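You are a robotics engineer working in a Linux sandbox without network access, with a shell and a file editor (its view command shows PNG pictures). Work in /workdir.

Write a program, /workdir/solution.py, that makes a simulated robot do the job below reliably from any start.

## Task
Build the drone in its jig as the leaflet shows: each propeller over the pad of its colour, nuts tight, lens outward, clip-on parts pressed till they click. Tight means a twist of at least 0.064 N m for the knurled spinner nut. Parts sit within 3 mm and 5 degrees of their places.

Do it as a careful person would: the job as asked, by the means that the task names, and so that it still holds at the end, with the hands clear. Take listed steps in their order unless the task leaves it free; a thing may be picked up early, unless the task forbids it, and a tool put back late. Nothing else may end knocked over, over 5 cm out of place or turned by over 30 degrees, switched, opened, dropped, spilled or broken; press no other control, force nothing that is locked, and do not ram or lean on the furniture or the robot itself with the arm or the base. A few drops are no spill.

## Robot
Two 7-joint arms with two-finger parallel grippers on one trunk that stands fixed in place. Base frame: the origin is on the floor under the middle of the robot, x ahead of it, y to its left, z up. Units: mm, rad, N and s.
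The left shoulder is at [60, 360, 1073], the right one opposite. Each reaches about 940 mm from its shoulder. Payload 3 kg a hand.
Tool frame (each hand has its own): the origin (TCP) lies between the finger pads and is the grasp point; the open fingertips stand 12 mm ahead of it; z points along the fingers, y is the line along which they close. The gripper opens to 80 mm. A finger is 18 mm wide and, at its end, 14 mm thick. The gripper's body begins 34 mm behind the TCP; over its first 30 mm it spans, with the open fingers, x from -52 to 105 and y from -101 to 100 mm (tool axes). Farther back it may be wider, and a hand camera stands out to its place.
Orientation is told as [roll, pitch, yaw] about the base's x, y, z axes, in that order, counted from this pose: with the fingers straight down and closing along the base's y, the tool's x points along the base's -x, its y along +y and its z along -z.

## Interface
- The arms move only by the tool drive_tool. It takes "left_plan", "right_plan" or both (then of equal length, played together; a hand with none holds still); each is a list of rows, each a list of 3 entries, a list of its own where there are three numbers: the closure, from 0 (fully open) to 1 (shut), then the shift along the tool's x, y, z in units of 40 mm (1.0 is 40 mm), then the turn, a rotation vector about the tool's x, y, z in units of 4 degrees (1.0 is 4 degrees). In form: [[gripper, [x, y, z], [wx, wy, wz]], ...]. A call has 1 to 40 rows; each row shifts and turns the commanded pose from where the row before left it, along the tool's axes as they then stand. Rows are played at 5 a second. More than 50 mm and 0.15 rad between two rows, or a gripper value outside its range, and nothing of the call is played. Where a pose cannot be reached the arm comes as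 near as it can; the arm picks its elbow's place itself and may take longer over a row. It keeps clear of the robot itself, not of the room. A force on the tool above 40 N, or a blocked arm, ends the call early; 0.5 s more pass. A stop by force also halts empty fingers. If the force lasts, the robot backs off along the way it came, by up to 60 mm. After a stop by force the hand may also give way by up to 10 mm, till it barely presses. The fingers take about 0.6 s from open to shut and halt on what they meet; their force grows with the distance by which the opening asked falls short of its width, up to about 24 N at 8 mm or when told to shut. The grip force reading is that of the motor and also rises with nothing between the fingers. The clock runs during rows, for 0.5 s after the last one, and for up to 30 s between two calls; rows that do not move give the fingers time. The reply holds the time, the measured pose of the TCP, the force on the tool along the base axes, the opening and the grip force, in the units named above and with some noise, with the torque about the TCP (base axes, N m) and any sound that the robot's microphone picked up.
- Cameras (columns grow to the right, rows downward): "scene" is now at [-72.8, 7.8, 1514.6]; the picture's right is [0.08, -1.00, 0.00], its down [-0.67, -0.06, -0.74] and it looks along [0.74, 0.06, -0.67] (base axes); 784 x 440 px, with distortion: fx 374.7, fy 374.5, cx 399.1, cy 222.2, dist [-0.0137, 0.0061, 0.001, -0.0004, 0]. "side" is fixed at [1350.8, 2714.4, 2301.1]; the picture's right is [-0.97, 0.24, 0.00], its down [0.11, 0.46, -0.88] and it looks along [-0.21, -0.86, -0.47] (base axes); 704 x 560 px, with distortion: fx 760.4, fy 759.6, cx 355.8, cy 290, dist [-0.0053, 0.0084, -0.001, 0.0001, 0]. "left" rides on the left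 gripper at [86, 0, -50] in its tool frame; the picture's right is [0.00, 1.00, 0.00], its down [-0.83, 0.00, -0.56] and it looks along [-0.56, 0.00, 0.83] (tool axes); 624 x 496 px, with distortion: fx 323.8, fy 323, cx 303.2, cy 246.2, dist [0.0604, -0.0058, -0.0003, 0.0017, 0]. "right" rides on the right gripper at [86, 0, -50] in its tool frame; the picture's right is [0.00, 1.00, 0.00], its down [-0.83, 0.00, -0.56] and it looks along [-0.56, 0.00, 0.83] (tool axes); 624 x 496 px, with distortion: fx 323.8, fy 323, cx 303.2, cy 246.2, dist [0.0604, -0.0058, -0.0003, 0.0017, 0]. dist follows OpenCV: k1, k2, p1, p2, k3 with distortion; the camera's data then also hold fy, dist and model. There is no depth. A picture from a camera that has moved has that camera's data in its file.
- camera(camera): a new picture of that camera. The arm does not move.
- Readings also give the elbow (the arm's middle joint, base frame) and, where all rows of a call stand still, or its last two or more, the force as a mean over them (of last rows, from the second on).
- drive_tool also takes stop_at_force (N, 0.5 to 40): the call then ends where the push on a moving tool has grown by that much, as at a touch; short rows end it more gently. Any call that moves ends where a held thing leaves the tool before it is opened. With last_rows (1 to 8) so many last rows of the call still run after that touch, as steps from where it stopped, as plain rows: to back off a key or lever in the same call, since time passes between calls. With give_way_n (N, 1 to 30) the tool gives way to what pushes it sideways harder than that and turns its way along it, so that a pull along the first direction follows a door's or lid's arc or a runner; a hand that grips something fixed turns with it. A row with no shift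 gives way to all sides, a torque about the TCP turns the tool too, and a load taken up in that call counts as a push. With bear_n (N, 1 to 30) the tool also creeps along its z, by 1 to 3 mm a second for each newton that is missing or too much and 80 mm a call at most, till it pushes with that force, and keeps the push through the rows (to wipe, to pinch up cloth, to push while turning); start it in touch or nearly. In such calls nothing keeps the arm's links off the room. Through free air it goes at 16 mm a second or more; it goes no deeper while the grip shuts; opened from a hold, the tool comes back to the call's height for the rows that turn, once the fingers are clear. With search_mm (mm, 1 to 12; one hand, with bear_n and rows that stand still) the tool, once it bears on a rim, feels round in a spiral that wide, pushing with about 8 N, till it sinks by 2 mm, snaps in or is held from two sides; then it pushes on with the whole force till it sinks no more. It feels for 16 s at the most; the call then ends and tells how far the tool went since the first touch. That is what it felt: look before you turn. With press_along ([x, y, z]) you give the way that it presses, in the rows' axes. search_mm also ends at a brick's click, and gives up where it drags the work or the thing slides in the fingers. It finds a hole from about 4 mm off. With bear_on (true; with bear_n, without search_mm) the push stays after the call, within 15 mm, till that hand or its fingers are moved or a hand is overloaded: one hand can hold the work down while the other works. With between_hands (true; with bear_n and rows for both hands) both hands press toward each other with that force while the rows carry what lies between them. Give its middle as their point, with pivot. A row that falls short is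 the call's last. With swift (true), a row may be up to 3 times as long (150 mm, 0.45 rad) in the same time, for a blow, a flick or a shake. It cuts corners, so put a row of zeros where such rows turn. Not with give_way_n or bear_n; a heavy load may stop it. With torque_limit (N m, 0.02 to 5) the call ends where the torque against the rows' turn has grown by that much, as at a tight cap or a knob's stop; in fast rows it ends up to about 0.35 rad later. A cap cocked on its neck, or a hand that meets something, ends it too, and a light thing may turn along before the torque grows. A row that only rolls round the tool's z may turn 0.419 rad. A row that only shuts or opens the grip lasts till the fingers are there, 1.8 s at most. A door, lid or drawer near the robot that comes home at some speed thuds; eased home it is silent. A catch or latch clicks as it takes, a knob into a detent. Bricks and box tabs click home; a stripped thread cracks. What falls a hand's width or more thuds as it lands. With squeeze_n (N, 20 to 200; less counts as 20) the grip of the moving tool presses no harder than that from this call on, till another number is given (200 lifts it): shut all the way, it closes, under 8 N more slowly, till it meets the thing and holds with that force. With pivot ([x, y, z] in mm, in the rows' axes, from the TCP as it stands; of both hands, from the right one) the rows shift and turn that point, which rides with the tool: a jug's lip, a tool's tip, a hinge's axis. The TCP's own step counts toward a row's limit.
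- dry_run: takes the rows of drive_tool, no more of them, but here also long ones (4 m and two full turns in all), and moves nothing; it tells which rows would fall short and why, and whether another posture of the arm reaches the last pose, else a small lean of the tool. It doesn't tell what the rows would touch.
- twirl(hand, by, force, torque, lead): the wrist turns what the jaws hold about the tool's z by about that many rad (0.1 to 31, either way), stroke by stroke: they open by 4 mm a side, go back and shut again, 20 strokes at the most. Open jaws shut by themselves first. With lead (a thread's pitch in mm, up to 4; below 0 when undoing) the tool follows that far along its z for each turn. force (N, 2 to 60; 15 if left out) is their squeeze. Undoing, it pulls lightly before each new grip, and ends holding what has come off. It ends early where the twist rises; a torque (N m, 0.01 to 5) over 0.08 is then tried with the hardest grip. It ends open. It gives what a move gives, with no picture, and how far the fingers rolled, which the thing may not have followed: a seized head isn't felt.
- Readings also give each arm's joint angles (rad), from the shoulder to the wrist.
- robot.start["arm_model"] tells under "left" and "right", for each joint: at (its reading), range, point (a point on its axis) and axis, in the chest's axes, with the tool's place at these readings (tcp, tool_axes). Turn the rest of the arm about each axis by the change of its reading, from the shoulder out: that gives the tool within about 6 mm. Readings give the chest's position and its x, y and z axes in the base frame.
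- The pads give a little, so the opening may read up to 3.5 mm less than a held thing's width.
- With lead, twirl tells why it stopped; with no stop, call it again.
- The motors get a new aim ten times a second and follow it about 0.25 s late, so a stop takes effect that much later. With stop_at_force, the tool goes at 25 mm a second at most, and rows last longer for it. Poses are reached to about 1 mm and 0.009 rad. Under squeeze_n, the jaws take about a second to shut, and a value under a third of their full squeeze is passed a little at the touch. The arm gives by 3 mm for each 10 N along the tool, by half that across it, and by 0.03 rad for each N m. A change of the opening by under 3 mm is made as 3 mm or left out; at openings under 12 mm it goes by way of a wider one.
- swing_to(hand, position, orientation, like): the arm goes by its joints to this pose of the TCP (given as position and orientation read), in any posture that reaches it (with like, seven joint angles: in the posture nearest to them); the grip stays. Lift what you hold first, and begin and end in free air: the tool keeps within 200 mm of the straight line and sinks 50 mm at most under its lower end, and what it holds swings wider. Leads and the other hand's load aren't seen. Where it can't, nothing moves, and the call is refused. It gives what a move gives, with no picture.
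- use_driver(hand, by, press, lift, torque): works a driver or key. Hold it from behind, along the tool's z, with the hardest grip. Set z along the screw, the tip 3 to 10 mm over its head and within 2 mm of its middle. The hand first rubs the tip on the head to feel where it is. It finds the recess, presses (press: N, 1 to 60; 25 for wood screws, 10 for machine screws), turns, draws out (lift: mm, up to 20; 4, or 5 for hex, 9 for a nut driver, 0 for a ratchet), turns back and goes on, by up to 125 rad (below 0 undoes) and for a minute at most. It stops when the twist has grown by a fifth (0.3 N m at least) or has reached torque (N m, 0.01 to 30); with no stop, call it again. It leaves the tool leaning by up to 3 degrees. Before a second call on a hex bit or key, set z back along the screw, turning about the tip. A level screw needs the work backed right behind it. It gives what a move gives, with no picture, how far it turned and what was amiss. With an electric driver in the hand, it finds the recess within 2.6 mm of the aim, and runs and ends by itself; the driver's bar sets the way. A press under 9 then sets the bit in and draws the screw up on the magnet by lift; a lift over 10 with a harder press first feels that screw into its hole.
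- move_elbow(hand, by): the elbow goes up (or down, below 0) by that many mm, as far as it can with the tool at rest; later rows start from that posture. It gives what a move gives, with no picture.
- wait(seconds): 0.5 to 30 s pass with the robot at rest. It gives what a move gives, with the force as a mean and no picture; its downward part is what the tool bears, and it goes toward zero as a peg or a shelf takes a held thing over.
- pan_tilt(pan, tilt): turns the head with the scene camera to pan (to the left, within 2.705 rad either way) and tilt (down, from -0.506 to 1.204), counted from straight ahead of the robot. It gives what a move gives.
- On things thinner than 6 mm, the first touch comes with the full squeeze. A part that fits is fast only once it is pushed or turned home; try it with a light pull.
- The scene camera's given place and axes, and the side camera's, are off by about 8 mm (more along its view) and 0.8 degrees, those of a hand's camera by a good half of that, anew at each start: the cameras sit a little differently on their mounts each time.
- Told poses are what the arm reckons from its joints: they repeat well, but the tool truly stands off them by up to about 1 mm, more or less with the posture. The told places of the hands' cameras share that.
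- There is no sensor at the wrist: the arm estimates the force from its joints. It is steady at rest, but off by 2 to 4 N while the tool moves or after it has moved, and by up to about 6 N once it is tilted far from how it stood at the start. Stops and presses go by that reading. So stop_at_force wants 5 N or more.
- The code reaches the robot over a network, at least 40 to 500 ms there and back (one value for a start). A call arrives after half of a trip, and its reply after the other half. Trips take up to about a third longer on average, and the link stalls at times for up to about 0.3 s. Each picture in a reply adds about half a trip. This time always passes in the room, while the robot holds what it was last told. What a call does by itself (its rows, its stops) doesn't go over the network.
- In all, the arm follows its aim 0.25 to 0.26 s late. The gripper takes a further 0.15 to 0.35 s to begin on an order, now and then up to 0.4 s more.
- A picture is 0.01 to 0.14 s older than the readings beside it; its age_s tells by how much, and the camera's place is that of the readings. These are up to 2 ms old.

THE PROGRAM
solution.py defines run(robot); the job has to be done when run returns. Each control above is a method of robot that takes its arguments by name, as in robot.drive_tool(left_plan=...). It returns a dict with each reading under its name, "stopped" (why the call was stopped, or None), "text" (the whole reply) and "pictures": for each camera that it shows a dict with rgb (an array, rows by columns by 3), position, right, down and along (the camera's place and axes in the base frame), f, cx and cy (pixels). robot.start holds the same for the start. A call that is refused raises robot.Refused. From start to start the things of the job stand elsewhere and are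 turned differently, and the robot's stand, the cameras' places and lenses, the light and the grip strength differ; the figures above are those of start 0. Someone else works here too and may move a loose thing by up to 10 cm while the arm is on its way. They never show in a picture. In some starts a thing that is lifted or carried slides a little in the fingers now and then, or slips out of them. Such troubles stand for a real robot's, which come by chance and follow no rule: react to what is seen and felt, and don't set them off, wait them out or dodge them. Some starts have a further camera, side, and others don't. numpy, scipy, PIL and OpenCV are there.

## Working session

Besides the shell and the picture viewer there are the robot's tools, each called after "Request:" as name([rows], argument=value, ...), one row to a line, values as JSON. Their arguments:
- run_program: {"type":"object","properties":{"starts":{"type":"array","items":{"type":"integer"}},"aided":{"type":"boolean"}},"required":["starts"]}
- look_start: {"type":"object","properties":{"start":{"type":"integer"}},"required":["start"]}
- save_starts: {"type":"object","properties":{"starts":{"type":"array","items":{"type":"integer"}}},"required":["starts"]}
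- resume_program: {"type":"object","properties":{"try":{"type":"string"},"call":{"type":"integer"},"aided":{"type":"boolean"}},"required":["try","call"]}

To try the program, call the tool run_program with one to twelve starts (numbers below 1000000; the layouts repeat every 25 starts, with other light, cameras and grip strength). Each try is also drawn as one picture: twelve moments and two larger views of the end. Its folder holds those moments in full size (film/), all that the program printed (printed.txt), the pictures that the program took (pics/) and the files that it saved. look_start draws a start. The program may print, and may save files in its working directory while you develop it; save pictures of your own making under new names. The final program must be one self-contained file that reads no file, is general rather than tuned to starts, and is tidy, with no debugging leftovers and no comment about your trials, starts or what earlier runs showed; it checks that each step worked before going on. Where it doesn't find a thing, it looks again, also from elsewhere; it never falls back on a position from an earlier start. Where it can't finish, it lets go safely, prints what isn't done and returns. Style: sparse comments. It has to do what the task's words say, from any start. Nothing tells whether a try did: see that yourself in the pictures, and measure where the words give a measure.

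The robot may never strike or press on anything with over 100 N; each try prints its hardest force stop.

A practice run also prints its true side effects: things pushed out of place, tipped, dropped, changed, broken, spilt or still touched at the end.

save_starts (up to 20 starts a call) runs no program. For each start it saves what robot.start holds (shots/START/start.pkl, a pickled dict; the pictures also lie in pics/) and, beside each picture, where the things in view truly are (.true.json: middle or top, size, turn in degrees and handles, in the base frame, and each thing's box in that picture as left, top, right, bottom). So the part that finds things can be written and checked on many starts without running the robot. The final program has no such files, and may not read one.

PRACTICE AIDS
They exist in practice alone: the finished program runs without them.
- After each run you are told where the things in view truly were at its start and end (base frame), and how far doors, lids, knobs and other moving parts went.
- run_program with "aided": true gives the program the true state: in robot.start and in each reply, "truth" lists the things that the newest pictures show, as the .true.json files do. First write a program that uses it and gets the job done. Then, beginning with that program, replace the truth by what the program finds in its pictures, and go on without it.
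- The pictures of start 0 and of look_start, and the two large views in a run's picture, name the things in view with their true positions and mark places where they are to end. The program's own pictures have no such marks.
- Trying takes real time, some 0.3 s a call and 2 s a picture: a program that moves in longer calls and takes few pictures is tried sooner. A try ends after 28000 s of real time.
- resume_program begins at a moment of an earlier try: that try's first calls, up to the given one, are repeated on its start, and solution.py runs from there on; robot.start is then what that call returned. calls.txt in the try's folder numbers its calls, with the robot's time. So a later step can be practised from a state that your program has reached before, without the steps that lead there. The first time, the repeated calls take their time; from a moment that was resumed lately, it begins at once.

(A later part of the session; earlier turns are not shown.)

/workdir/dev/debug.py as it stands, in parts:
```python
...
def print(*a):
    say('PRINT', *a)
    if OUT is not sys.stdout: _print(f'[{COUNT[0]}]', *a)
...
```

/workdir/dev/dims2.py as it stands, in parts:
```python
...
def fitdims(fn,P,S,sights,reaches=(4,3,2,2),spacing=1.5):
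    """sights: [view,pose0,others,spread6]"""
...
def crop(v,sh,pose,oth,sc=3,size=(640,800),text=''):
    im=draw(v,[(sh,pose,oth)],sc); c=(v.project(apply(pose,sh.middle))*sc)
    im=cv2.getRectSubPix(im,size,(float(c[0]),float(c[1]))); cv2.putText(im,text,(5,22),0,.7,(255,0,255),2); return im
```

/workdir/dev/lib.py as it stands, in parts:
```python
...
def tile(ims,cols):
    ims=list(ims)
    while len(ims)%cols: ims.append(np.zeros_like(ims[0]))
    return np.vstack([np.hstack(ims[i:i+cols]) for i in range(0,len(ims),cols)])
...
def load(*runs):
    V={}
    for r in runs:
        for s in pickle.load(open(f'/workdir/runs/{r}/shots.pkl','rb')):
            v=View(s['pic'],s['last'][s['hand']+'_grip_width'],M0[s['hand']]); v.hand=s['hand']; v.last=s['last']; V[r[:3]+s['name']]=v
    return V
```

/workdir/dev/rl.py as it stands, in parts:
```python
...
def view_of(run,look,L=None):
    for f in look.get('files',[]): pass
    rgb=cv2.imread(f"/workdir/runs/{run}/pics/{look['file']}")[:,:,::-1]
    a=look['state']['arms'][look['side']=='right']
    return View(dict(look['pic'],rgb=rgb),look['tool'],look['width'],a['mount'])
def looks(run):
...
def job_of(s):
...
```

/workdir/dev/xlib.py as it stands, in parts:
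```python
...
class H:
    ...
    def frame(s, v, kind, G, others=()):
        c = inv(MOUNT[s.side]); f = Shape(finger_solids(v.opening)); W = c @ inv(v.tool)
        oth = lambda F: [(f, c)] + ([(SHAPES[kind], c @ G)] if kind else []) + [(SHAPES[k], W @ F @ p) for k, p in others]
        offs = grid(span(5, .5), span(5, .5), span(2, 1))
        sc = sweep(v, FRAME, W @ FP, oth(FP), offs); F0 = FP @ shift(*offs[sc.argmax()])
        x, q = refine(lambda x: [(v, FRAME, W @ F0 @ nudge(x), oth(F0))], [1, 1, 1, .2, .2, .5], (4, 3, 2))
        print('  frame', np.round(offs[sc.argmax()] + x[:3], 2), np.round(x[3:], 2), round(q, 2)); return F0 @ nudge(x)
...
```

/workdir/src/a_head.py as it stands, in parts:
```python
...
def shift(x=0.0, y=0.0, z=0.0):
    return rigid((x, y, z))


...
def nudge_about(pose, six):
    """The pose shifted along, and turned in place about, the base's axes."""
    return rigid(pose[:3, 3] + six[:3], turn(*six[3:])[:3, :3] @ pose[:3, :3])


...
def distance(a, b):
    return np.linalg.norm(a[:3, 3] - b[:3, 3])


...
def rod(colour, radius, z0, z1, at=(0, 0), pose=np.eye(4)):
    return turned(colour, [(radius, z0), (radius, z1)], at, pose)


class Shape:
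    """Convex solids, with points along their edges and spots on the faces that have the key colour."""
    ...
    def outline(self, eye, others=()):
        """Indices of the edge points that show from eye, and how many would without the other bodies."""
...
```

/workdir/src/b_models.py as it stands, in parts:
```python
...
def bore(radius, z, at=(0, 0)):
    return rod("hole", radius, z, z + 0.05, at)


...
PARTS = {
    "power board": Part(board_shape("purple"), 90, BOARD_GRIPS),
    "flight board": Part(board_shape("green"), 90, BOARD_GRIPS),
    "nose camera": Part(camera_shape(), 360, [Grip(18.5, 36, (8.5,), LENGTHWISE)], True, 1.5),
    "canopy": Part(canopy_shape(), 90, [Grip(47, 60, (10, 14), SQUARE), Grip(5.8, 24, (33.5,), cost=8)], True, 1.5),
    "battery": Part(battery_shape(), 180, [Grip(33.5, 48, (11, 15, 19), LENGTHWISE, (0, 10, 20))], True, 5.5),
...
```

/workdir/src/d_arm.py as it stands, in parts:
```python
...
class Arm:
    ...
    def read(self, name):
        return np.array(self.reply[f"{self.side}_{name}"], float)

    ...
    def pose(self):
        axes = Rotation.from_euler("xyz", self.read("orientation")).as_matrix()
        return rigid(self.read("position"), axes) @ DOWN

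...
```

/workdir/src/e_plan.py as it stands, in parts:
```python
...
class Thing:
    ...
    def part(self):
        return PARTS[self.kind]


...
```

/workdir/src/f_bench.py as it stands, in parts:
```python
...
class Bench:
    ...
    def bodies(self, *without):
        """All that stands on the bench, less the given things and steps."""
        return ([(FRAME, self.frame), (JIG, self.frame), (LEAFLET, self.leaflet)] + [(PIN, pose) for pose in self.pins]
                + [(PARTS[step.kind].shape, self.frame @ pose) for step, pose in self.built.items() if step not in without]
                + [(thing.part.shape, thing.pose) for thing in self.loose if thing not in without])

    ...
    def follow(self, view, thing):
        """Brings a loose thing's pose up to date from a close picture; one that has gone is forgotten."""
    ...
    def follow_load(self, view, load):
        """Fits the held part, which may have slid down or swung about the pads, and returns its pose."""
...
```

```bash
cd /workdir; for k in 0 1 7; do echo "=== $k"; awk '/install antenna/{f=1} f' runs/018_start$k/log.txt | cut -c1-230 | head -40; done
```

```text
=== 0
[ 575   1261] == install antenna real 2988 cpu 52
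[ 575   1261]  take antenna left cost 10.4 w15.8 [610.85  62.17 743.98] az20 t27 W515 b23 r-78 s61 -> az-20 t27 W692 b29 r-180 s0
[ 582   1275]   took w 15.2 grip 23.3
[ 584   1279]   load [ 0.48 -0.08  0.65 -0.36 -0.94 -0.01] [0.74, 0.79]
[ 584   1279]   frame [770.5   61.94 781.43] -0.25 [0.73, 0.73]
[ 584   1279]   sight [ 0.62 -0.62 21.6  -0.43 -1.15  0.2 ] F [0.7 0.7 0.7] w 15.2
[ 588   1283]   lower False off [ 1.15 -0.35  3.91] F [0.9 0.1 2.4]
[ 589   1283]   load [ 0.31  0.   -0.1   0.09  0.1  -0.01] [0.72, 0.72]
[ 589   1283]   frame [770.75  62.11 781.17] -0.24 [0.71, 0.71]
[ 589   1283]   sight [ 1.08 -1.5   3.73  0.52  1.   -0.26] F [0.9 0.1 2.4] w 15.2
[ 592   1287]   load [ 0.58 -0.13  0.68 -0.39 -1.01  0.01] [0.73, 0.77]
[ 592   1287]   frame [770.46  61.8  781.25] -0.16 [0.75, 0.75]
[ 592   1287]   sight [ 0.18 -0.71 21.03 -0.42 -1.11  0.27] F [-0.1 -0.6  1. ] w 15.2
[ 596   1291]   lower False off [ 0.5  -0.79  4.12] F [0.3 0.3 2.1]
[ 597   1291]   load [ 0.62 -0.03 -0.11  0.04 -0.18 -0.02] [0.74, 0.74]
[ 597   1291]   frame [770.3   61.84 781.25] -0.27 [0.69, 0.69]
[ 597   1291]   sight [ 0.22 -0.87  3.73  0.42  0.85  0.13] F [0.3 0.3 2.1] w 15.2
[ 600   1294]   load [ 1.04 -0.21  0.88 -0.44 -1.3   0.01] [0.74, 0.81]
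[ 600   1294]   frame [770.61  61.73 781.47] -0.18 [0.74, 0.73]
[ 600   1294]   sight [ 0.74 -0.36 21.74 -0.48 -0.97  0.23] F [ 0.8 -0.2  0.6] w 15.2
[ 604   1299]   lower False off [ 0.11 -0.42  4.29] F [ 0.2 -0.2  2.1]
[ 605   1299]   load [ 0.52 -0.   -0.1   0.06 -0.08 -0.02] [0.71, 0.71]
[ 605   1299]   frame [770.69  61.9  781.34] -0.31 [0.69, 0.68]
[ 605   1299]   sight [ 1.3  -0.35  3.85  0.29  1.31 -0.19] F [ 0.2 -0.2  2.1] w 15.2
[ 608   1302]   load [ 0.95 -0.19  0.85 -0.44 -1.25  0.  ] [0.74, 0.79]
[ 608   1302]   frame [770.71  62.   781.35] -0.3 [0.74, 0.74]
[ 608   1302]   sight [ 0.58 -0.36 20.92 -0.39 -1.13 -0.12] F [-0.1  0.1  1.1] w 15.2
[ 611   1306]   lower False off [ 0.59 -0.26 11.28] F [ 0.9 -0.5  1.5]
[ 612   1306]   load [ 0.54 -0.02 -0.09  0.04 -0.1  -0.01] [0.73, 0.73]
[ 612   1306]   frame [770.55  61.71 781.19] -0.13 [0.69, 0.69]
[ 612   1306]   sight [-0.95  0.04 10.67  0.48  0.79 -0.02] F [ 0.9 -0.5  1.5] w 15.2
[ 615   1309]   load [ 0.92 -0.19  0.79 -0.45 -1.27  0.  ] [0.74, 0.82]
[ 615   1309]   frame [770.46  61.44 781.08] -0.2 [0.75, 0.75]
[ 615   1309]   sight [ 0.06 -0.69 20.62 -0.33 -1.11  0.07] F [-0.1 -0.2  1. ] w 15.2
[ 619   1313]   lower False off [ 0.09 -0.16  4.4 ] F [ 0.2 -0.2  1.5]
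[ 620   1313]   load [ 1.29 -0.42 -0.09 -0.28 -0.83  0.  ] [0.72, 0.71]
[ 620   1313]   frame [769.92  62.14 781.23] 0.12 [0.69, 0.68]
[ 620   1313]   sight [0.4  0.85 3.72 0.28 0.38 0.1 ] F [ 0.2 -0.2  1.5] w 15.2
[ 623   1317]   load [ 1.31 -0.48 -0.04 -0.3  -0.87  0.01] [0.78, 0.78]
[ 623   1317]   frame [770.16  62.23 781.36] 0.18 [0.75, 0.75]
=== 1
[ 565   1440] == install antenna real 3301 cpu 53
[ 565   1440]  take antenna left cost 10.1 w15.8 [611.17  63.88 745.17] az30 t27 W522 b28 r-72 s55 -> az-20 t27 W690 b29 r-180 s0
[ 572   1456]   took w 15.2 grip 28.8
[ 574   1460]   load [ 0.62 -0.03  0.26  0.09 -0.12  0.  ] [0.77, 0.83]
[ 574   1460]   frame [769.82  63.57 779.73] -0.3 [0.69, 0.69]
[ 574   1460]   sight [ 1.21 -0.15 20.07  0.16 -0.25  0.25] F [-2.   1.4 -1.7] w 15.2
[ 578   1465]   lower False off [ 0.83 -0.62  5.45] F [-0.6 -0.2  0.2]
[ 579   1465]   load [ 0.96 -0.18  0.07 -0.16 -0.74 -0.  ] [0.68, 0.68]
[ 579   1465]   frame [769.46  63.69 779.44] -0.21 [0.67, 0.68]
[ 579   1465]   sight [ 1.45 -2.6   5.08 -0.37 -0.59 -0.17] F [-0.6 -0.2  0.2] w 15.2
[ 582   1469]   load [ 0.91 -0.14 -0.   -0.08 -0.55 -0.03] [0.71, 0.73]
[ 582   1469]   frame [769.19  63.78 779.55] -0.07 [0.71, 0.7]
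[ 582   1469]   sight [-0.75 -0.27 19.87 -0.23  0.24 -0.11] F [ 0.1  1.8 -1.2] w 15.2
[ 586   1474]   lower False off [ 0.69 -0.24  5.36] F [-0.3  0.6 -0.6]
[ 587   1474]   load [ 1.66 -0.55  0.24 -0.43 -1.34 -0.01] [0.7, 0.7]
[ 587   1474]   frame [769.19  63.76 779.39] -0.03 [0.66, 0.65]
[ 587   1474]   sight [ 1.42 -0.4   6.01 -0.42 -1.02  0.18] F [-0.3  0.6 -0.6] w 15.2
[ 590   1478]   load [ 1.51 -0.45 -0.13 -0.24 -0.78 -0.02] [0.73, 0.78]
[ 590   1478]   frame [769.39  63.73 779.41] 0.02 [0.7, 0.7]
[ 590   1478]   sight [ 0.3   0.17 18.88  0.19  0.41 -0.01] F [-0.7  0.6  0.1] w 15.2
[ 594   1484]   lower False off [ 0.03 -0.29  5.38] F [-0.3  0.5  1. ]
[ 595   1484]   load [ 1.67 -0.56  0.27 -0.41 -1.33  0.01] [0.68, 0.68]
[ 595   1484]   frame [769.25  63.95 779.3 ] 0.03 [0.65, 0.65]
[ 595   1484]   sight [ 1.83 -0.56  6.08 -0.38 -0.47 -0.  ] F [-0.3  0.5  1. ] w 15.2
[ 598   1488]   load [ 1.45 -0.46 -0.18 -0.22 -0.72 -0.01] [0.73, 0.74]
[ 598   1488]   frame [769.16  63.94 779.5 ] 0.02 [0.69, 0.69]
[ 598   1488]   sight [-0.07  0.76 19.63  0.58  0.72 -0.12] F [-1.1  0.5 -2.1] w 15.2
[ 601   1492]   lower False off [ 1.49 -0.42 11.75] F [-0.2  1.6  2.1]
[ 602   1492]   load [ 1.62 -0.56  0.28 -0.42 -1.31  0.01] [0.7, 0.7]
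[ 602   1492]   frame [769.35  63.85 779.45] 0.08 [0.68, 0.67]
[ 602   1492]   sight [ 0.6  -0.82 12.7  -0.45 -1.1  -0.05] F [-0.2  1.6  2.1] w 15.2
[ 605   1496]   load [ 1.43 -0.49 -0.17 -0.26 -0.72 -0.01] [0.75, 0.78]
[ 605   1496]   frame [769.21  63.95 779.59] 0.14 [0.68, 0.68]
[ 605   1496]   sight [-0.18 -0.11 19.28  0.3   0.8  -0.07] F [-1.2  0.9 -1.3] w 15.2
[ 608   1500]   lower False off [ 0.6   0.18 12.97] F [-0.8  1.1  2.7]
[ 609   1500]   load [ 1.54 -0.52  0.12 -0.33 -0.9   0.  ] [0.73, 0.78]
[ 609   1500]   frame [769.34  63.95 779.5 ] 0.14 [0.66, 0.65]
[ 609   1500]   sight [ 1.2   1.74 13.68 -0.17 -0.76  0.34] F [-0.8  1.1  2.7] w 15.2
[ 612   1504]   load [ 1.58 -0.54  0.19 -0.32 -0.9   0.01] [0.72, 0.74]
[ 612   1504]   frame [769.37  63.85 779.51] 0.12 [0.68, 0.67]
=== 7
[ 576   1468] == install antenna real 3304 cpu 52
[ 576   1468]  take antenna left cost 10.3 w15.8 [611.47  62.67 744.7 ] az20 t27 W515 b23 r-78 s61 -> az-20 t27 W692 b29 r-180 s0
[ 583   1484]   took w 14.9 grip 27.6
[ 585   1488]   load [ 0.85 -0.5   0.22 -0.47 -0.78 -0.  ] [0.76, 0.76]
[ 585   1488]   frame [770.58  62.34 781.48] -0.36 [0.7, 0.69]
[ 585   1488]   sight [ 0.44 -0.38 20.3  -0.5  -0.88  0.24] F [ 0.6  0.9 -0.1] w 14.9
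[ 589   1494]   lower False off [ 0.79 -0.08  4.24] F [-0.9  2.1  1.8]
[ 590   1494]   load [ 1.57 -0.6   0.25 -0.6  -1.45  0.01] [0.77, 0.77]
[ 590   1494]   frame [770.71  62.29 781.6 ] -0.35 [0.62, 0.62]
[ 590   1494]   sight [ 0.96 -2.46  4.81 -0.14 -0.51 -0.21] F [-0.9  2.1  1.8] w 14.9
[ 593   1498]   load [ 1.54 -0.57  0.26 -0.56 -1.4   0.02] [0.77, 0.77]
[ 593   1498]   frame [770.79  62.21 781.43] -0.33 [0.66, 0.66]
[ 593   1498]   sight [ 0.03 -0.21 20.16 -0.18  0.06  0.09] F [0.7 1.5 1.6] w 14.9
[ 597   1504]   lower False off [ 0.21 -0.67  4.43] F [0.5 0.5 0.7]
[ 598   1504]   load [ 1.73 -0.69  0.26 -0.66 -1.63  0.01] [0.69, 0.69]
[ 598   1504]   frame [770.48  62.08 781.57] -0.35 [0.63, 0.63]
[ 598   1504]   sight [ 0.56 -0.61  4.56  0.11 -0.31 -0.  ] F [0.5 0.5 0.7] w 14.9
[ 601   1508]   load [ 1.81 -0.7   0.35 -0.66 -1.63  0.01] [0.73, 0.73]
[ 601   1508]   frame [770.63  62.33 781.73] -0.41 [0.66, 0.65]
[ 601   1508]   sight [ 0.48  0.39 19.99  0.11 -0.31  0.01] F [0.7 1.3 1.3] w 14.9
[ 604   1512]   lower False off [ 0.91  0.22 10.42] F [-0.9  0.6  3. ]
[ 605   1512]   load [ 1.43 -0.56  0.24 -0.57 -1.34  0.02] [0.73, 0.72]
[ 605   1512]   frame [770.94  62.51 781.6 ] -0.4 [0.64, 0.64]
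[ 605   1512]   sight [ 2.01  0.54 10.77  0.09  0.44  0.06] F [-0.9  0.6  3. ] w 14.9
[ 608   1516]   load [ 1.34 -0.47  0.3  -0.49 -1.19  0.01] [0.76, 0.76]
[ 608   1516]   frame [770.92  62.31 781.69] -0.28 [0.66, 0.66]
[ 608   1516]   sight [ 0.3  -0.3  20.3  -0.16 -0.02 -0.14] F [0.1 0.4 1.1] w 14.9
[ 611   1520]   lower False off [ 1.2   0.48 10.21] F [-0.5  1.   0.7]
[ 612   1520]   load [ 1.64 -0.53  0.31 -0.57 -1.55  0.01] [0.71, 0.7]
[ 612   1520]   frame [770.61  62.48 781.69] -0.3 [0.64, 0.63]
[ 612   1520]   sight [ 0.4   0.1  10.61 -0.38 -0.75  0.38] F [-0.5  1.   0.7] w 14.9
[ 615   1524]   load [ 1.92 -0.59  0.05 -0.52 -1.41  0.  ] [0.72, 0.73]
[ 615   1524]   frame [770.75  62.38 781.87] -0.39 [0.64, 0.64]
[ 615   1524]   sight [ 0.93  0.37 19.67  0.11 -0.16  0.18] F [-0.3 -0.4  0.8] w 15.1
[ 618   1528]   lower False off [ 0.23  0.31 11.28] F [0.7 0.5 2.2]
[ 619   1528]   load [ 1.78 -0.59  0.01 -0.49 -1.3   0.  ] [0.71, 0.73]
[ 619   1528]   frame [770.71  62.55 781.62] -0.37 [0.64, 0.64]
[ 619   1528]   sight [ 0.4   1.72 11.73  0.19 -0.07 -0.31] F [0.7 0.5 2.2] w 15.1
[ 622   1532]   load [ 1.89 -0.61  0.05 -0.57 -1.41  0.01] [0.76, 0.76]
[ 622   1532]   frame [770.83  62.39 781.66] -0.37 [0.67, 0.66]
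```

```bash
cd /workdir; cat > dev/t11.py <<'EOF'
exec(open('/workdir/dev/dims2.py').read())
S=[]
for k in (0,1,7):
    run=f'018_start{k}'; n=0
    for l in looks(run):
        j=job_of(l['state']); a=j.arms[l['side']=='right']
        if l['state']['frame'] is None: continue
        for t in j.loose:
            if t.kind=='antenna' and l['why'] in('take','set_aside','look_at'):
                v=view_of(run,l)
                sh=v.outline(t.part.shape,t.pose,j.bodies(t))[2]
                if sh>.7 and distance(v.camera,t.pose)<190:
                    j.follow(v,t); S.append([v,t.pose,j.bodies(t),np.array([1,1,.7,.1,.1,.1])]); print(k,l['call'],l['why'],round(distance(v.camera,t.pose)),round(sh,2),t.pose[:3,3]-[0,0,j.frame[2,3]],round(t.score,2))
print(len(S))
S=sorted(S,key=lambda s:distance(s[0].camera,s[1]))[:20]
cv2.imwrite('v/a.png',cv2.resize(tile([crop(s[0],PARTS['antenna'].shape,s[1],s[2],4,(500,900)) for s in S[::2][:8]],4),None,fx=.75,fy=.75,interpolation=cv2.INTER_AREA))
pickle.dump([(s[1],) for s in S],open('/tmp/x.pkl','wb'))
EOF
OMP_NUM_THREADS=1 python3 dev/t11.py
```

```text
0 110 take 177 1.0 [ 886.73 -257.77  -33.07] 0.41
0 123 set_aside 175 1.0 [610.85  62.17 -37.04] 0.46
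0 578 take 179 1.0 [610.4   63.05 -37.2 ] 0.46
0 637 set_aside 177 1.0 [609.56  62.12 -37.06] 0.45
0 640 take 178 1.0 [608.66  62.11 -37.03] 0.45
0 698 set_aside 177 1.0 [609.51  61.44 -36.98] 0.5
0 701 take 179 1.0 [608.94  61.37 -36.94] 0.5
0 760 set_aside 178 1.0 [609.45  60.34 -36.94] 0.47
0 763 take 178 1.0 [609.69  60.4  -36.93] 0.51
0 822 set_aside 178 1.0 [609.16  60.95 -36.92] 0.43
0 825 take 178 1.0 [609.28  61.03 -36.81] 0.46
0 883 set_aside 178 1.0 [608.16  60.89 -36.94] 0.38
0 886 take 178 1.0 [608.5   60.78 -36.9 ] 0.42
0 943 set_aside 177 1.0 [615.14  63.09 -36.97] 0.45
1 129 take 175 1.0 [ 881.92 -263.07  -33.37] 0.39
1 141 set_aside 176 1.0 [611.17  63.88 -37.07] 0.45
1 568 take 186 1.0 [611.35  66.19 -35.03] 0.5
1 628 set_aside 188 1.0 [593.79   1.57 -37.02] 0.48
1 631 take 186 1.0 [594.18   1.53 -37.03] 0.43
1 654 set_aside 186 1.0 [594.68   3.15 -37.01] 0.39
1 657 take 186 1.0 [593.89   2.94 -36.95] 0.38
1 679 set_aside 184 1.0 [594.22   3.43 -37.  ] 0.45
1 682 take 186 1.0 [594.31   3.24 -37.  ] 0.4
1 712 set_aside 185 1.0 [592.98   2.39 -36.96] 0.41
1 715 take 185 1.0 [593.08   2.36 -36.94] 0.37
1 737 set_aside 186 1.0 [594.66   3.18 -37.01] 0.47
1 740 take 185 1.0 [594.81   3.06 -37.01] 0.43
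1 763 set_aside 185 1.0 [594.07   3.55 -37.03] 0.42
7 112 take 167 1.0 [ 815.97 -282.83  -34.2 ] 0.46
7 125 set_aside 168 1.0 [613.18  62.83 -37.09] 0.44
7 134 set_aside 125 0.77 [614.16  60.41 -37.23] 0.33
7 140 set_aside 137 0.93 [612.97  60.94 -37.19] 0.4
7 144 take 148 1.0 [611.47  62.67 -37.22] 0.44
33
```

View /workdir/v/a.png

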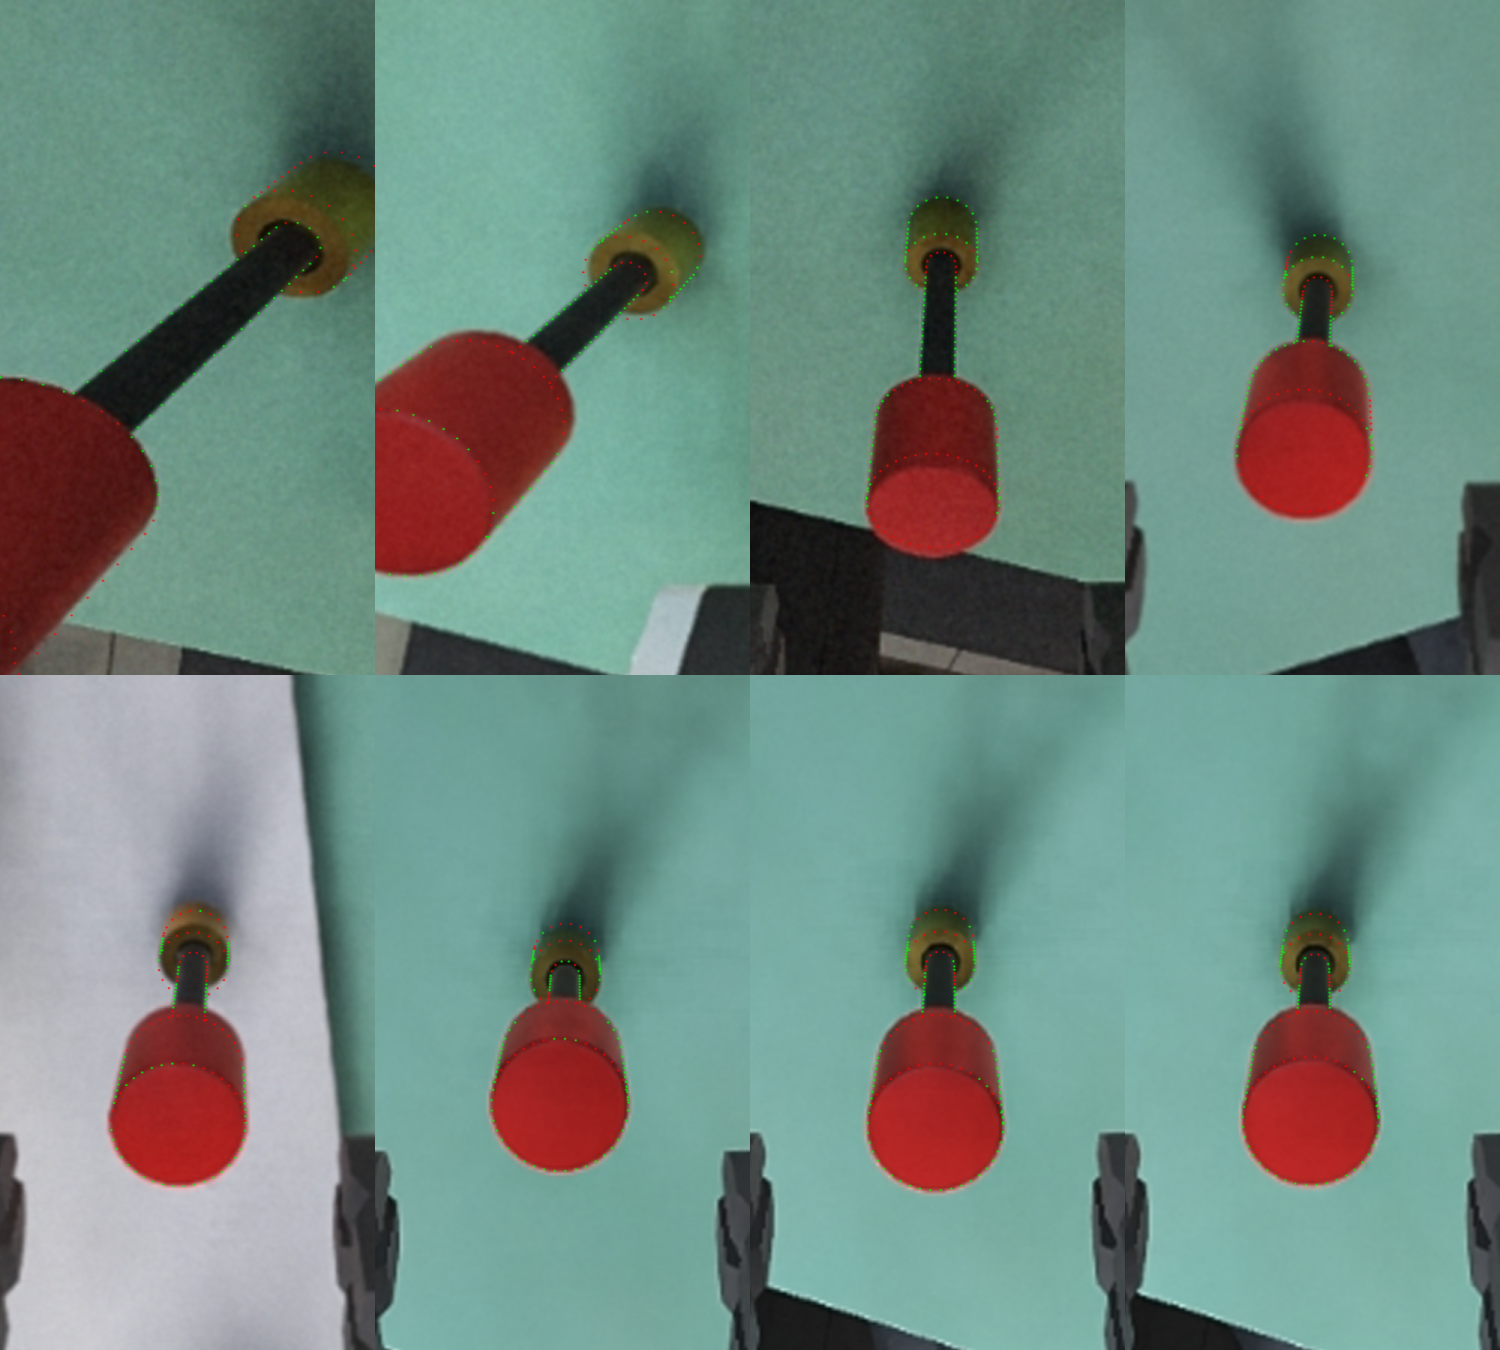

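```bash
cd /workdir; cat >> dev/t11.py <<'EOF'
def fn(P):
    return [rod('brass',P['rb'],0,P['hb']),bore(P['ri'],P['hb']),rod('black',P['rs'],P['hb'],P['h1']),rod('red',P['rh'],P['h1'],P['h2'])]
S=[]
for k in (0,1,7):
    run=f'018_start{k}'; n=0; m=0
    for l in looks(run):
        j=job_of(l['state']); a=j.arms[l['side']=='right']
        if l['state']['frame'] is None: continue
        for t in j.loose:
            if t.kind=='antenna' and l['why'] in('take','set_aside') and n<7:
                v=view_of(run,l)
                if v.outline(t.part.shape,t.pose,j.bodies(t))[2]>.7 and distance(v.camera,t.pose)<190:
                    j.follow(v,t); p=t.pose.copy(); z=p[2,3]-j.frame[2,3]; p[2,3]=j.frame[2,3]+(-39.3 if z<-34.8 else -33.6); n+=1
                    S.append([v,p,j.bodies(t),np.array([1,1,1,.3,.3,.1])])
        if a.load and a.load.thing.kind=='antenna' and l['why']=='sight_load' and m<4:
            v=view_of(run,l); p=j.follow_load(v,a.load); m+=1
            S.append([v,p@shift(z=-2.3),j.bodies(),np.array([1,1,1.5,.5,1,.1])])
P=dict(rb=5.9,hb=12.5,ri=3.2,rs=2.4,h1=51.5,rh=7.9,h2=65.3)
P,N=fitdims(fn,P,dict(rb=.5,hb=2,ri=.5,rs=.3,h1=2,rh=.3,h2=2),S,(4,3,3,2,2,2))
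print(N.round(1))
sh=Shape(fn(P),'red')
cv2.imwrite('v/a.png',cv2.resize(tile([crop(s[0],sh,nudge_about(s[1],n),s[2],4,(500,1000)) for s,n in list(zip(S,N))[::3][:10]],5),None,fx=.6,fy=.6,interpolation=cv2.INTER_AREA))
EOF
OMP_NUM_THREADS=1 python3 dev/t11.py | tail -32; grep -h -i "aerial" runs/018_start0/*.txt | head -3; python3 - <<'EOF'
import json,glob
for f in glob.glob('/workdir/shots/0/pics/*.true.json'):
    for t in json.load(open(f))['things']:
        print(f[-20:],t['name'],t['centre'],t.get('size'),t.get('foot_top_z'))
EOF
```

```text
rb=5.90(0.04), hb=13.09(0.37), ri=3.40(0.06), rs=2.43(0.04), h1=50.12(0.31), rh=7.83(0.03), h2=65.80(0.28)
[[ 1.3 -0.1 -0.2 -0.   0.   0. ]
 [-0.4  0.2  0.2 -0.  -0.  -0. ]
 [-0.1 -0.1  0.2 -0.1 -0.  -0. ]
 [-0.2  0.1 -0.2  0.1  0.3  0. ]
 [-0.2  0.1  0.7 -0.1 -0.3 -0. ]
 [-0.2  0.1 -0.2  0.1  0.3  0. ]
 [-0.2  0.1  0.7 -0.  -0.4 -0. ]
 [-0.4 -0.1  0.3 -0.  -0.   0. ]
 [ 0.3  0.1  0.1  0.  -0.   0. ]
 [-0.2 -0.1  0.1  0.   0.   0. ]
 [ 0.1  0.1  0.   0.   0.  -0. ]
 [ 1.1  0.  -0.8 -0.   0.1  0. ]
 [-0.1  0.  -0.4  0.   0.  -0. ]
 [-0.6 -0.2  0.3  0.1 -0.   0. ]
 [-0.2  0.2  0.2 -0.1  0.   0. ]
 [-0.3  0.2  0.  -0.1  0.2 -0. ]
 [-0.3  0.2  0.1 -0.1  0.1 -0. ]
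 [-0.3  0.1 -0.  -0.1  0.2 -0. ]
 [-0.3 -0.   0.3  0.1 -0.  -0. ]
 [-0.4 -0.1  0.4  0.1 -0.   0. ]
 [-0.4 -0.1  0.4  0.1 -0.1  0. ]
 [ 0.4  0.2  0.2  0.1 -0.   0. ]
 [ 0.6 -0.  -0.4 -0.   0.   0. ]
 [-0.5 -0.2  0.4  0.  -0.   0. ]
 [-1.   0.6  0.5 -0.1  0.   0. ]
 [-0.6  0.3 -0.3 -0.  -0.   0. ]
 [ 0.1 -0.1 -0.5  0.   0.  -0. ]
 [-0.3 -0.   0.1 -0.1  0.5 -0. ]
 [-0.2  0.  -0.  -0.   0.4  0. ]
 [-0.2  0.   0.  -0.   0.3 -0. ]
 [-0.2  0.  -0.1 -0.   0.4  0. ]]
s/000_side.true.json motor [672.0, -139.0, 757.0] [28.0, 28.0, 19.0] [748.0, 767.0]
s/000_side.true.json propeller [626.0, 395.0, 760.0] [127.0, 17.0, 9.0] [756.0, 765.0]
s/000_side.true.json motor [680.0, -204.0, 757.0] [28.0, 28.0, 19.0] [748.0, 767.0]
s/000_side.true.json propeller [696.0, 386.0, 760.0] [127.0, 17.0, 9.0] [756.0, 765.0]
s/000_side.true.json motor [737.0, -132.0, 757.0] [28.0, 28.0, 19.0] [748.0, 767.0]
s/000_side.true.json propeller [765.0, 376.0, 760.0] [127.0, 17.0, 9.0] [756.0, 765.0]
s/000_side.true.json motor [745.0, -196.0, 757.0] [28.0, 28.0, 19.0] [748.0, 767.0]
s/000_side.true.json propeller [834.0, 367.0, 760.0] [127.0, 17.0, 9.0] [756.0, 765.0]
s/000_side.true.json power board [811.0, -123.0, 752.0] [39.0, 39.0, 8.0] [748.0, 756.0]
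s/000_side.true.json flight board [820.0, -197.0, 752.0] [39.0, 39.0, 8.0] [748.0, 756.0]
s/000_side.true.json knurled spinner nut [613.0, 294.0, 758.0] [16.0, 16.0, 21.0] [748.0, 769.0]
s/000_side.true.json knurled spinner nut [682.0, 285.0, 758.0] [16.0, 16.0, 21.0] [748.0, 769.0]
s/000_side.true.json knurled spinner nut [751.0, 275.0, 758.0] [16.0, 16.0, 21.0] [748.0, 769.0]
s/000_side.true.json knurled spinner nut [821.0, 266.0, 758.0] [16.0, 16.0, 21.0] [748.0, 769.0]
s/000_side.true.json nose camera [689.0, -273.0, 758.0] [19.0, 29.0, 21.0] [748.0, 769.0]
s/000_side.true.json canopy [896.0, -116.0, 767.0] [47.0, 47.0, 39.0] [748.0, 787.0]
/000_scene.true.json motor [672.0, -139.0, 757.0] [28.0, 28.0, 19.0] [748.0, 767.0]
/000_scene.true.json propeller [626.0, 395.0, 760.0] [127.0, 17.0, 9.0] [756.0, 765.0]
/000_scene.true.json motor [680.0, -204.0, 757.0] [28.0, 28.0, 19.0] [748.0, 767.0]
/000_scene.true.json propeller [696.0, 386.0, 760.0] [127.0, 17.0, 9.0] [756.0, 765.0]
/000_scene.true.json motor [737.0, -132.0, 757.0] [28.0, 28.0, 19.0] [748.0, 767.0]
/000_scene.true.json propeller [765.0, 376.0, 760.0] [127.0, 17.0, 9.0] [756.0, 765.0]
/000_scene.true.json motor [745.0, -196.0, 757.0] [28.0, 28.0, 19.0] [748.0, 767.0]
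/000_scene.true.json propeller [834.0, 367.0, 760.0] [127.0, 17.0, 9.0] [756.0, 765.0]
/000_scene.true.json power board [811.0, -123.0, 752.0] [39.0, 39.0, 8.0] [748.0, 756.0]
/000_scene.true.json flight board [820.0, -197.0, 752.0] [39.0, 39.0, 8.0] [748.0, 756.0]
/000_scene.true.json knurled spinner nut [613.0, 294.0, 758.0] [16.0, 16.0, 21.0] [748.0, 769.0]
/000_scene.true.json knurled spinner nut [682.0, 285.0, 758.0] [16.0, 16.0, 21.0] [748.0, 769.0]
/000_scene.true.json knurled spinner nut [751.0, 275.0, 758.0] [16.0, 16.0, 21.0] [748.0, 769.0]
/000_scene.true.json knurled spinner nut [821.0, 266.0, 758.0] [16.0, 16.0, 21.0] [748.0, 769.0]
/000_scene.true.json nose camera [689.0, -273.0, 758.0] [19.0, 29.0, 21.0] [748.0, 769.0]
/000_scene.true.json canopy [896.0, -116.0, 767.0] [47.0, 47.0, 39.0] [748.0, 787.0]
/000_right.true.json motor [672.0, -139.0, 757.0] [28.0, 28.0, 19.0] [748.0, 767.0]
/000_right.true.json propeller [626.0, 395.0, 760.0] [127.0, 17.0, 9.0] [756.0, 765.0]
/000_right.true.json motor [680.0, -204.0, 757.0] [28.0, 28.0, 19.0] [748.0, 767.0]
/000_right.true.json propeller [696.0, 386.0, 760.0] [127.0, 17.0, 9.0] [756.0, 765.0]
/000_right.true.json motor [737.0, -132.0, 757.0] [28.0, 28.0, 19.0] [748.0, 767.0]
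/000_right.true.json propeller [765.0, 376.0, 760.0] [127.0, 17.0, 9.0] [756.0, 765.0]
/000_right.true.json motor [745.0, -196.0, 757.0] [28.0, 28.0, 19.0] [748.0, 767.0]
/000_right.true.json propeller [834.0, 367.0, 760.0] [127.0, 17.0, 9.0] [756.0, 765.0]
/000_right.true.json power board [811.0, -123.0, 752.0] [39.0, 39.0, 8.0] [748.0, 756.0]
/000_right.true.json flight board [820.0, -197.0, 752.0] [39.0, 39.0, 8.0] [748.0, 756.0]
/000_right.true.json knurled spinner nut [613.0, 294.0, 758.0] [16.0, 16.0, 21.0] [748.0, 769.0]
/000_right.true.json knurled spinner nut [682.0, 285.0, 758.0] [16.0, 16.0, 21.0] [748.0, 769.0]
/000_right.true.json knurled spinner nut [751.0, 275.0, 758.0] [16.0, 16.0, 21.0] [748.0, 769.0]
/000_right.true.json knurled spinner nut [821.0, 266.0, 758.0] [16.0, 16.0, 21.0] [748.0, 769.0]
/000_right.true.json nose camera [689.0, -273.0, 758.0] [19.0, 29.0, 21.0] [748.0, 769.0]
/000_right.true.json canopy [896.0, -116.0, 767.0] [47.0, 47.0, 39.0] [748.0, 787.0]
s/000_left.true.json motor [672.0, -139.0, 757.0] [28.0, 28.0, 19.0] [748.0, 767.0]
s/000_left.true.json propeller [626.0, 395.0, 760.0] [127.0, 17.0, 9.0] [756.0, 765.0]
s/000_left.true.json motor [680.0, -204.0, 757.0] [28.0, 28.0, 19.0] [748.0, 767.0]
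s/000_left.true.json propeller [696.0, 386.0, 760.0] [127.0, 17.0, 9.0] [756.0, 765.0]
s/000_left.true.json motor [737.0, -132.0, 757.0] [28.0, 28.0, 19.0] [748.0, 767.0]
s/000_left.true.json propeller [765.0, 376.0, 760.0] [127.0, 17.0, 9.0] [756.0, 765.0]
s/000_left.true.json motor [745.0, -196.0, 757.0] [28.0, 28.0, 19.0] [748.0, 767.0]
s/000_left.true.json propeller [834.0, 367.0, 760.0] [127.0, 17.0, 9.0] [756.0, 765.0]
s/000_left.true.json power board [811.0, -123.0, 752.0] [39.0, 39.0, 8.0] [748.0, 756.0]
s/000_left.true.json flight board [820.0, -197.0, 752.0] [39.0, 39.0, 8.0] [748.0, 756.0]
s/000_left.true.json knurled spinner nut [613.0, 294.0, 758.0] [16.0, 16.0, 21.0] [748.0, 769.0]
s/000_left.true.json knurled spinner nut [682.0, 285.0, 758.0] [16.0, 16.0, 21.0] [748.0, 769.0]
s/000_left.true.json knurled spinner nut [751.0, 275.0, 758.0] [16.0, 16.0, 21.0] [748.0, 769.0]
s/000_left.true.json knurled spinner nut [821.0, 266.0, 758.0] [16.0, 16.0, 21.0] [748.0, 769.0]
s/000_left.true.json nose camera [689.0, -273.0, 758.0] [19.0, 29.0, 21.0] [748.0, 769.0]
s/000_left.true.json canopy [896.0, -116.0, 767.0] [47.0, 47.0, 39.0] [748.0, 787.0]
```

View /workdir/v/a.png

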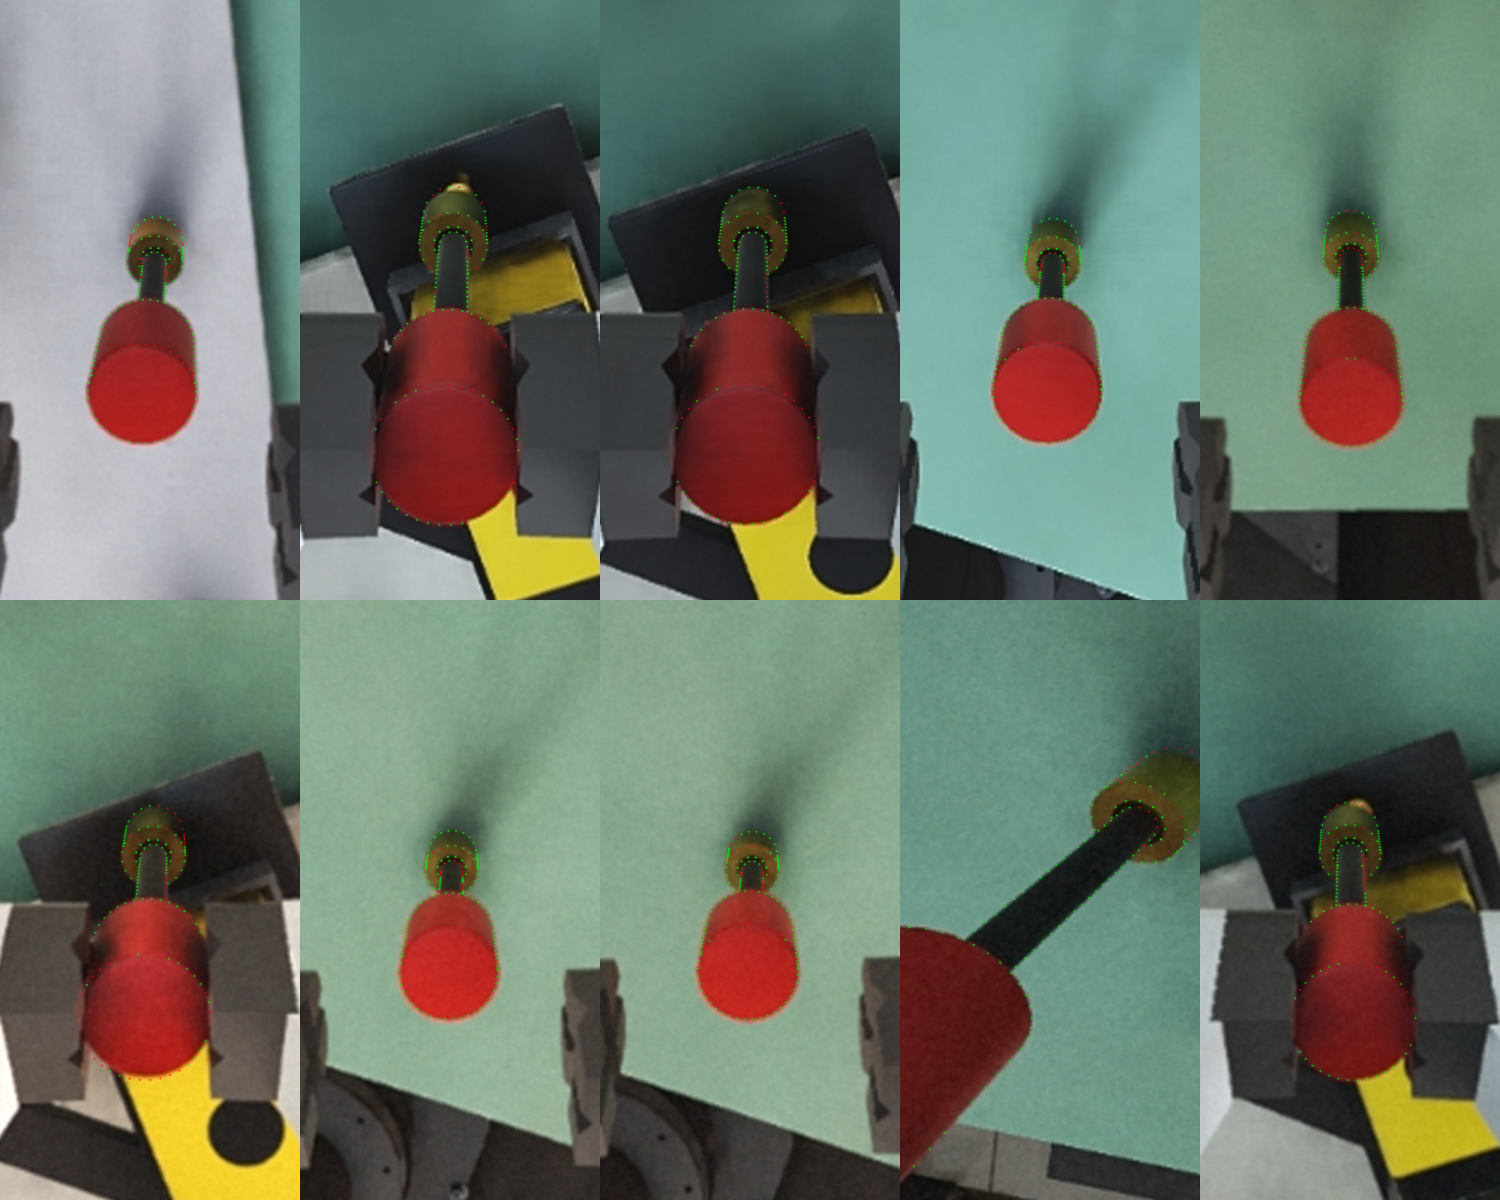

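```bash
cd /workdir; cat > dev/t12.py <<'EOF'
exec(open('/workdir/dev/dims2.py').read())
S=[]
for k in (0,1,7):
    run=f'018_start{k}'
    for l in looks(run):
        j=job_of(l['state']); a=j.arms[l['side']=='right']
        if l['state']['frame'] is None: continue
        for t in j.loose:
            if 'prop' in t.kind and l['why']=='take':
                v=view_of(run,l)
                if v.outline(t.part.shape,t.pose,j.bodies(t))[2]>.7 and distance(v.camera,t.pose)<150:
                    j.follow(v,t); S.append([v,t.pose,j.bodies(t),np.array([1,1,.3,.1,.1,1]),t.kind])
print(len(S))
pickle.dump(0,open('/tmp/x.pkl','wb'))
ims=[]
for s in S[::max(len(S)//4,1)][:4]:
    ims.append(crop(s[0],PARTS[s[4]].shape,s[1],s[2],3,(1000,600)))
cv2.imwrite('v/a.png',cv2.resize(tile(ims,2),None,fx=.9,fy=.9,interpolation=cv2.INTER_AREA))
EOF
OMP_NUM_THREADS=1 python3 dev/t12.py
```

```text
19
```

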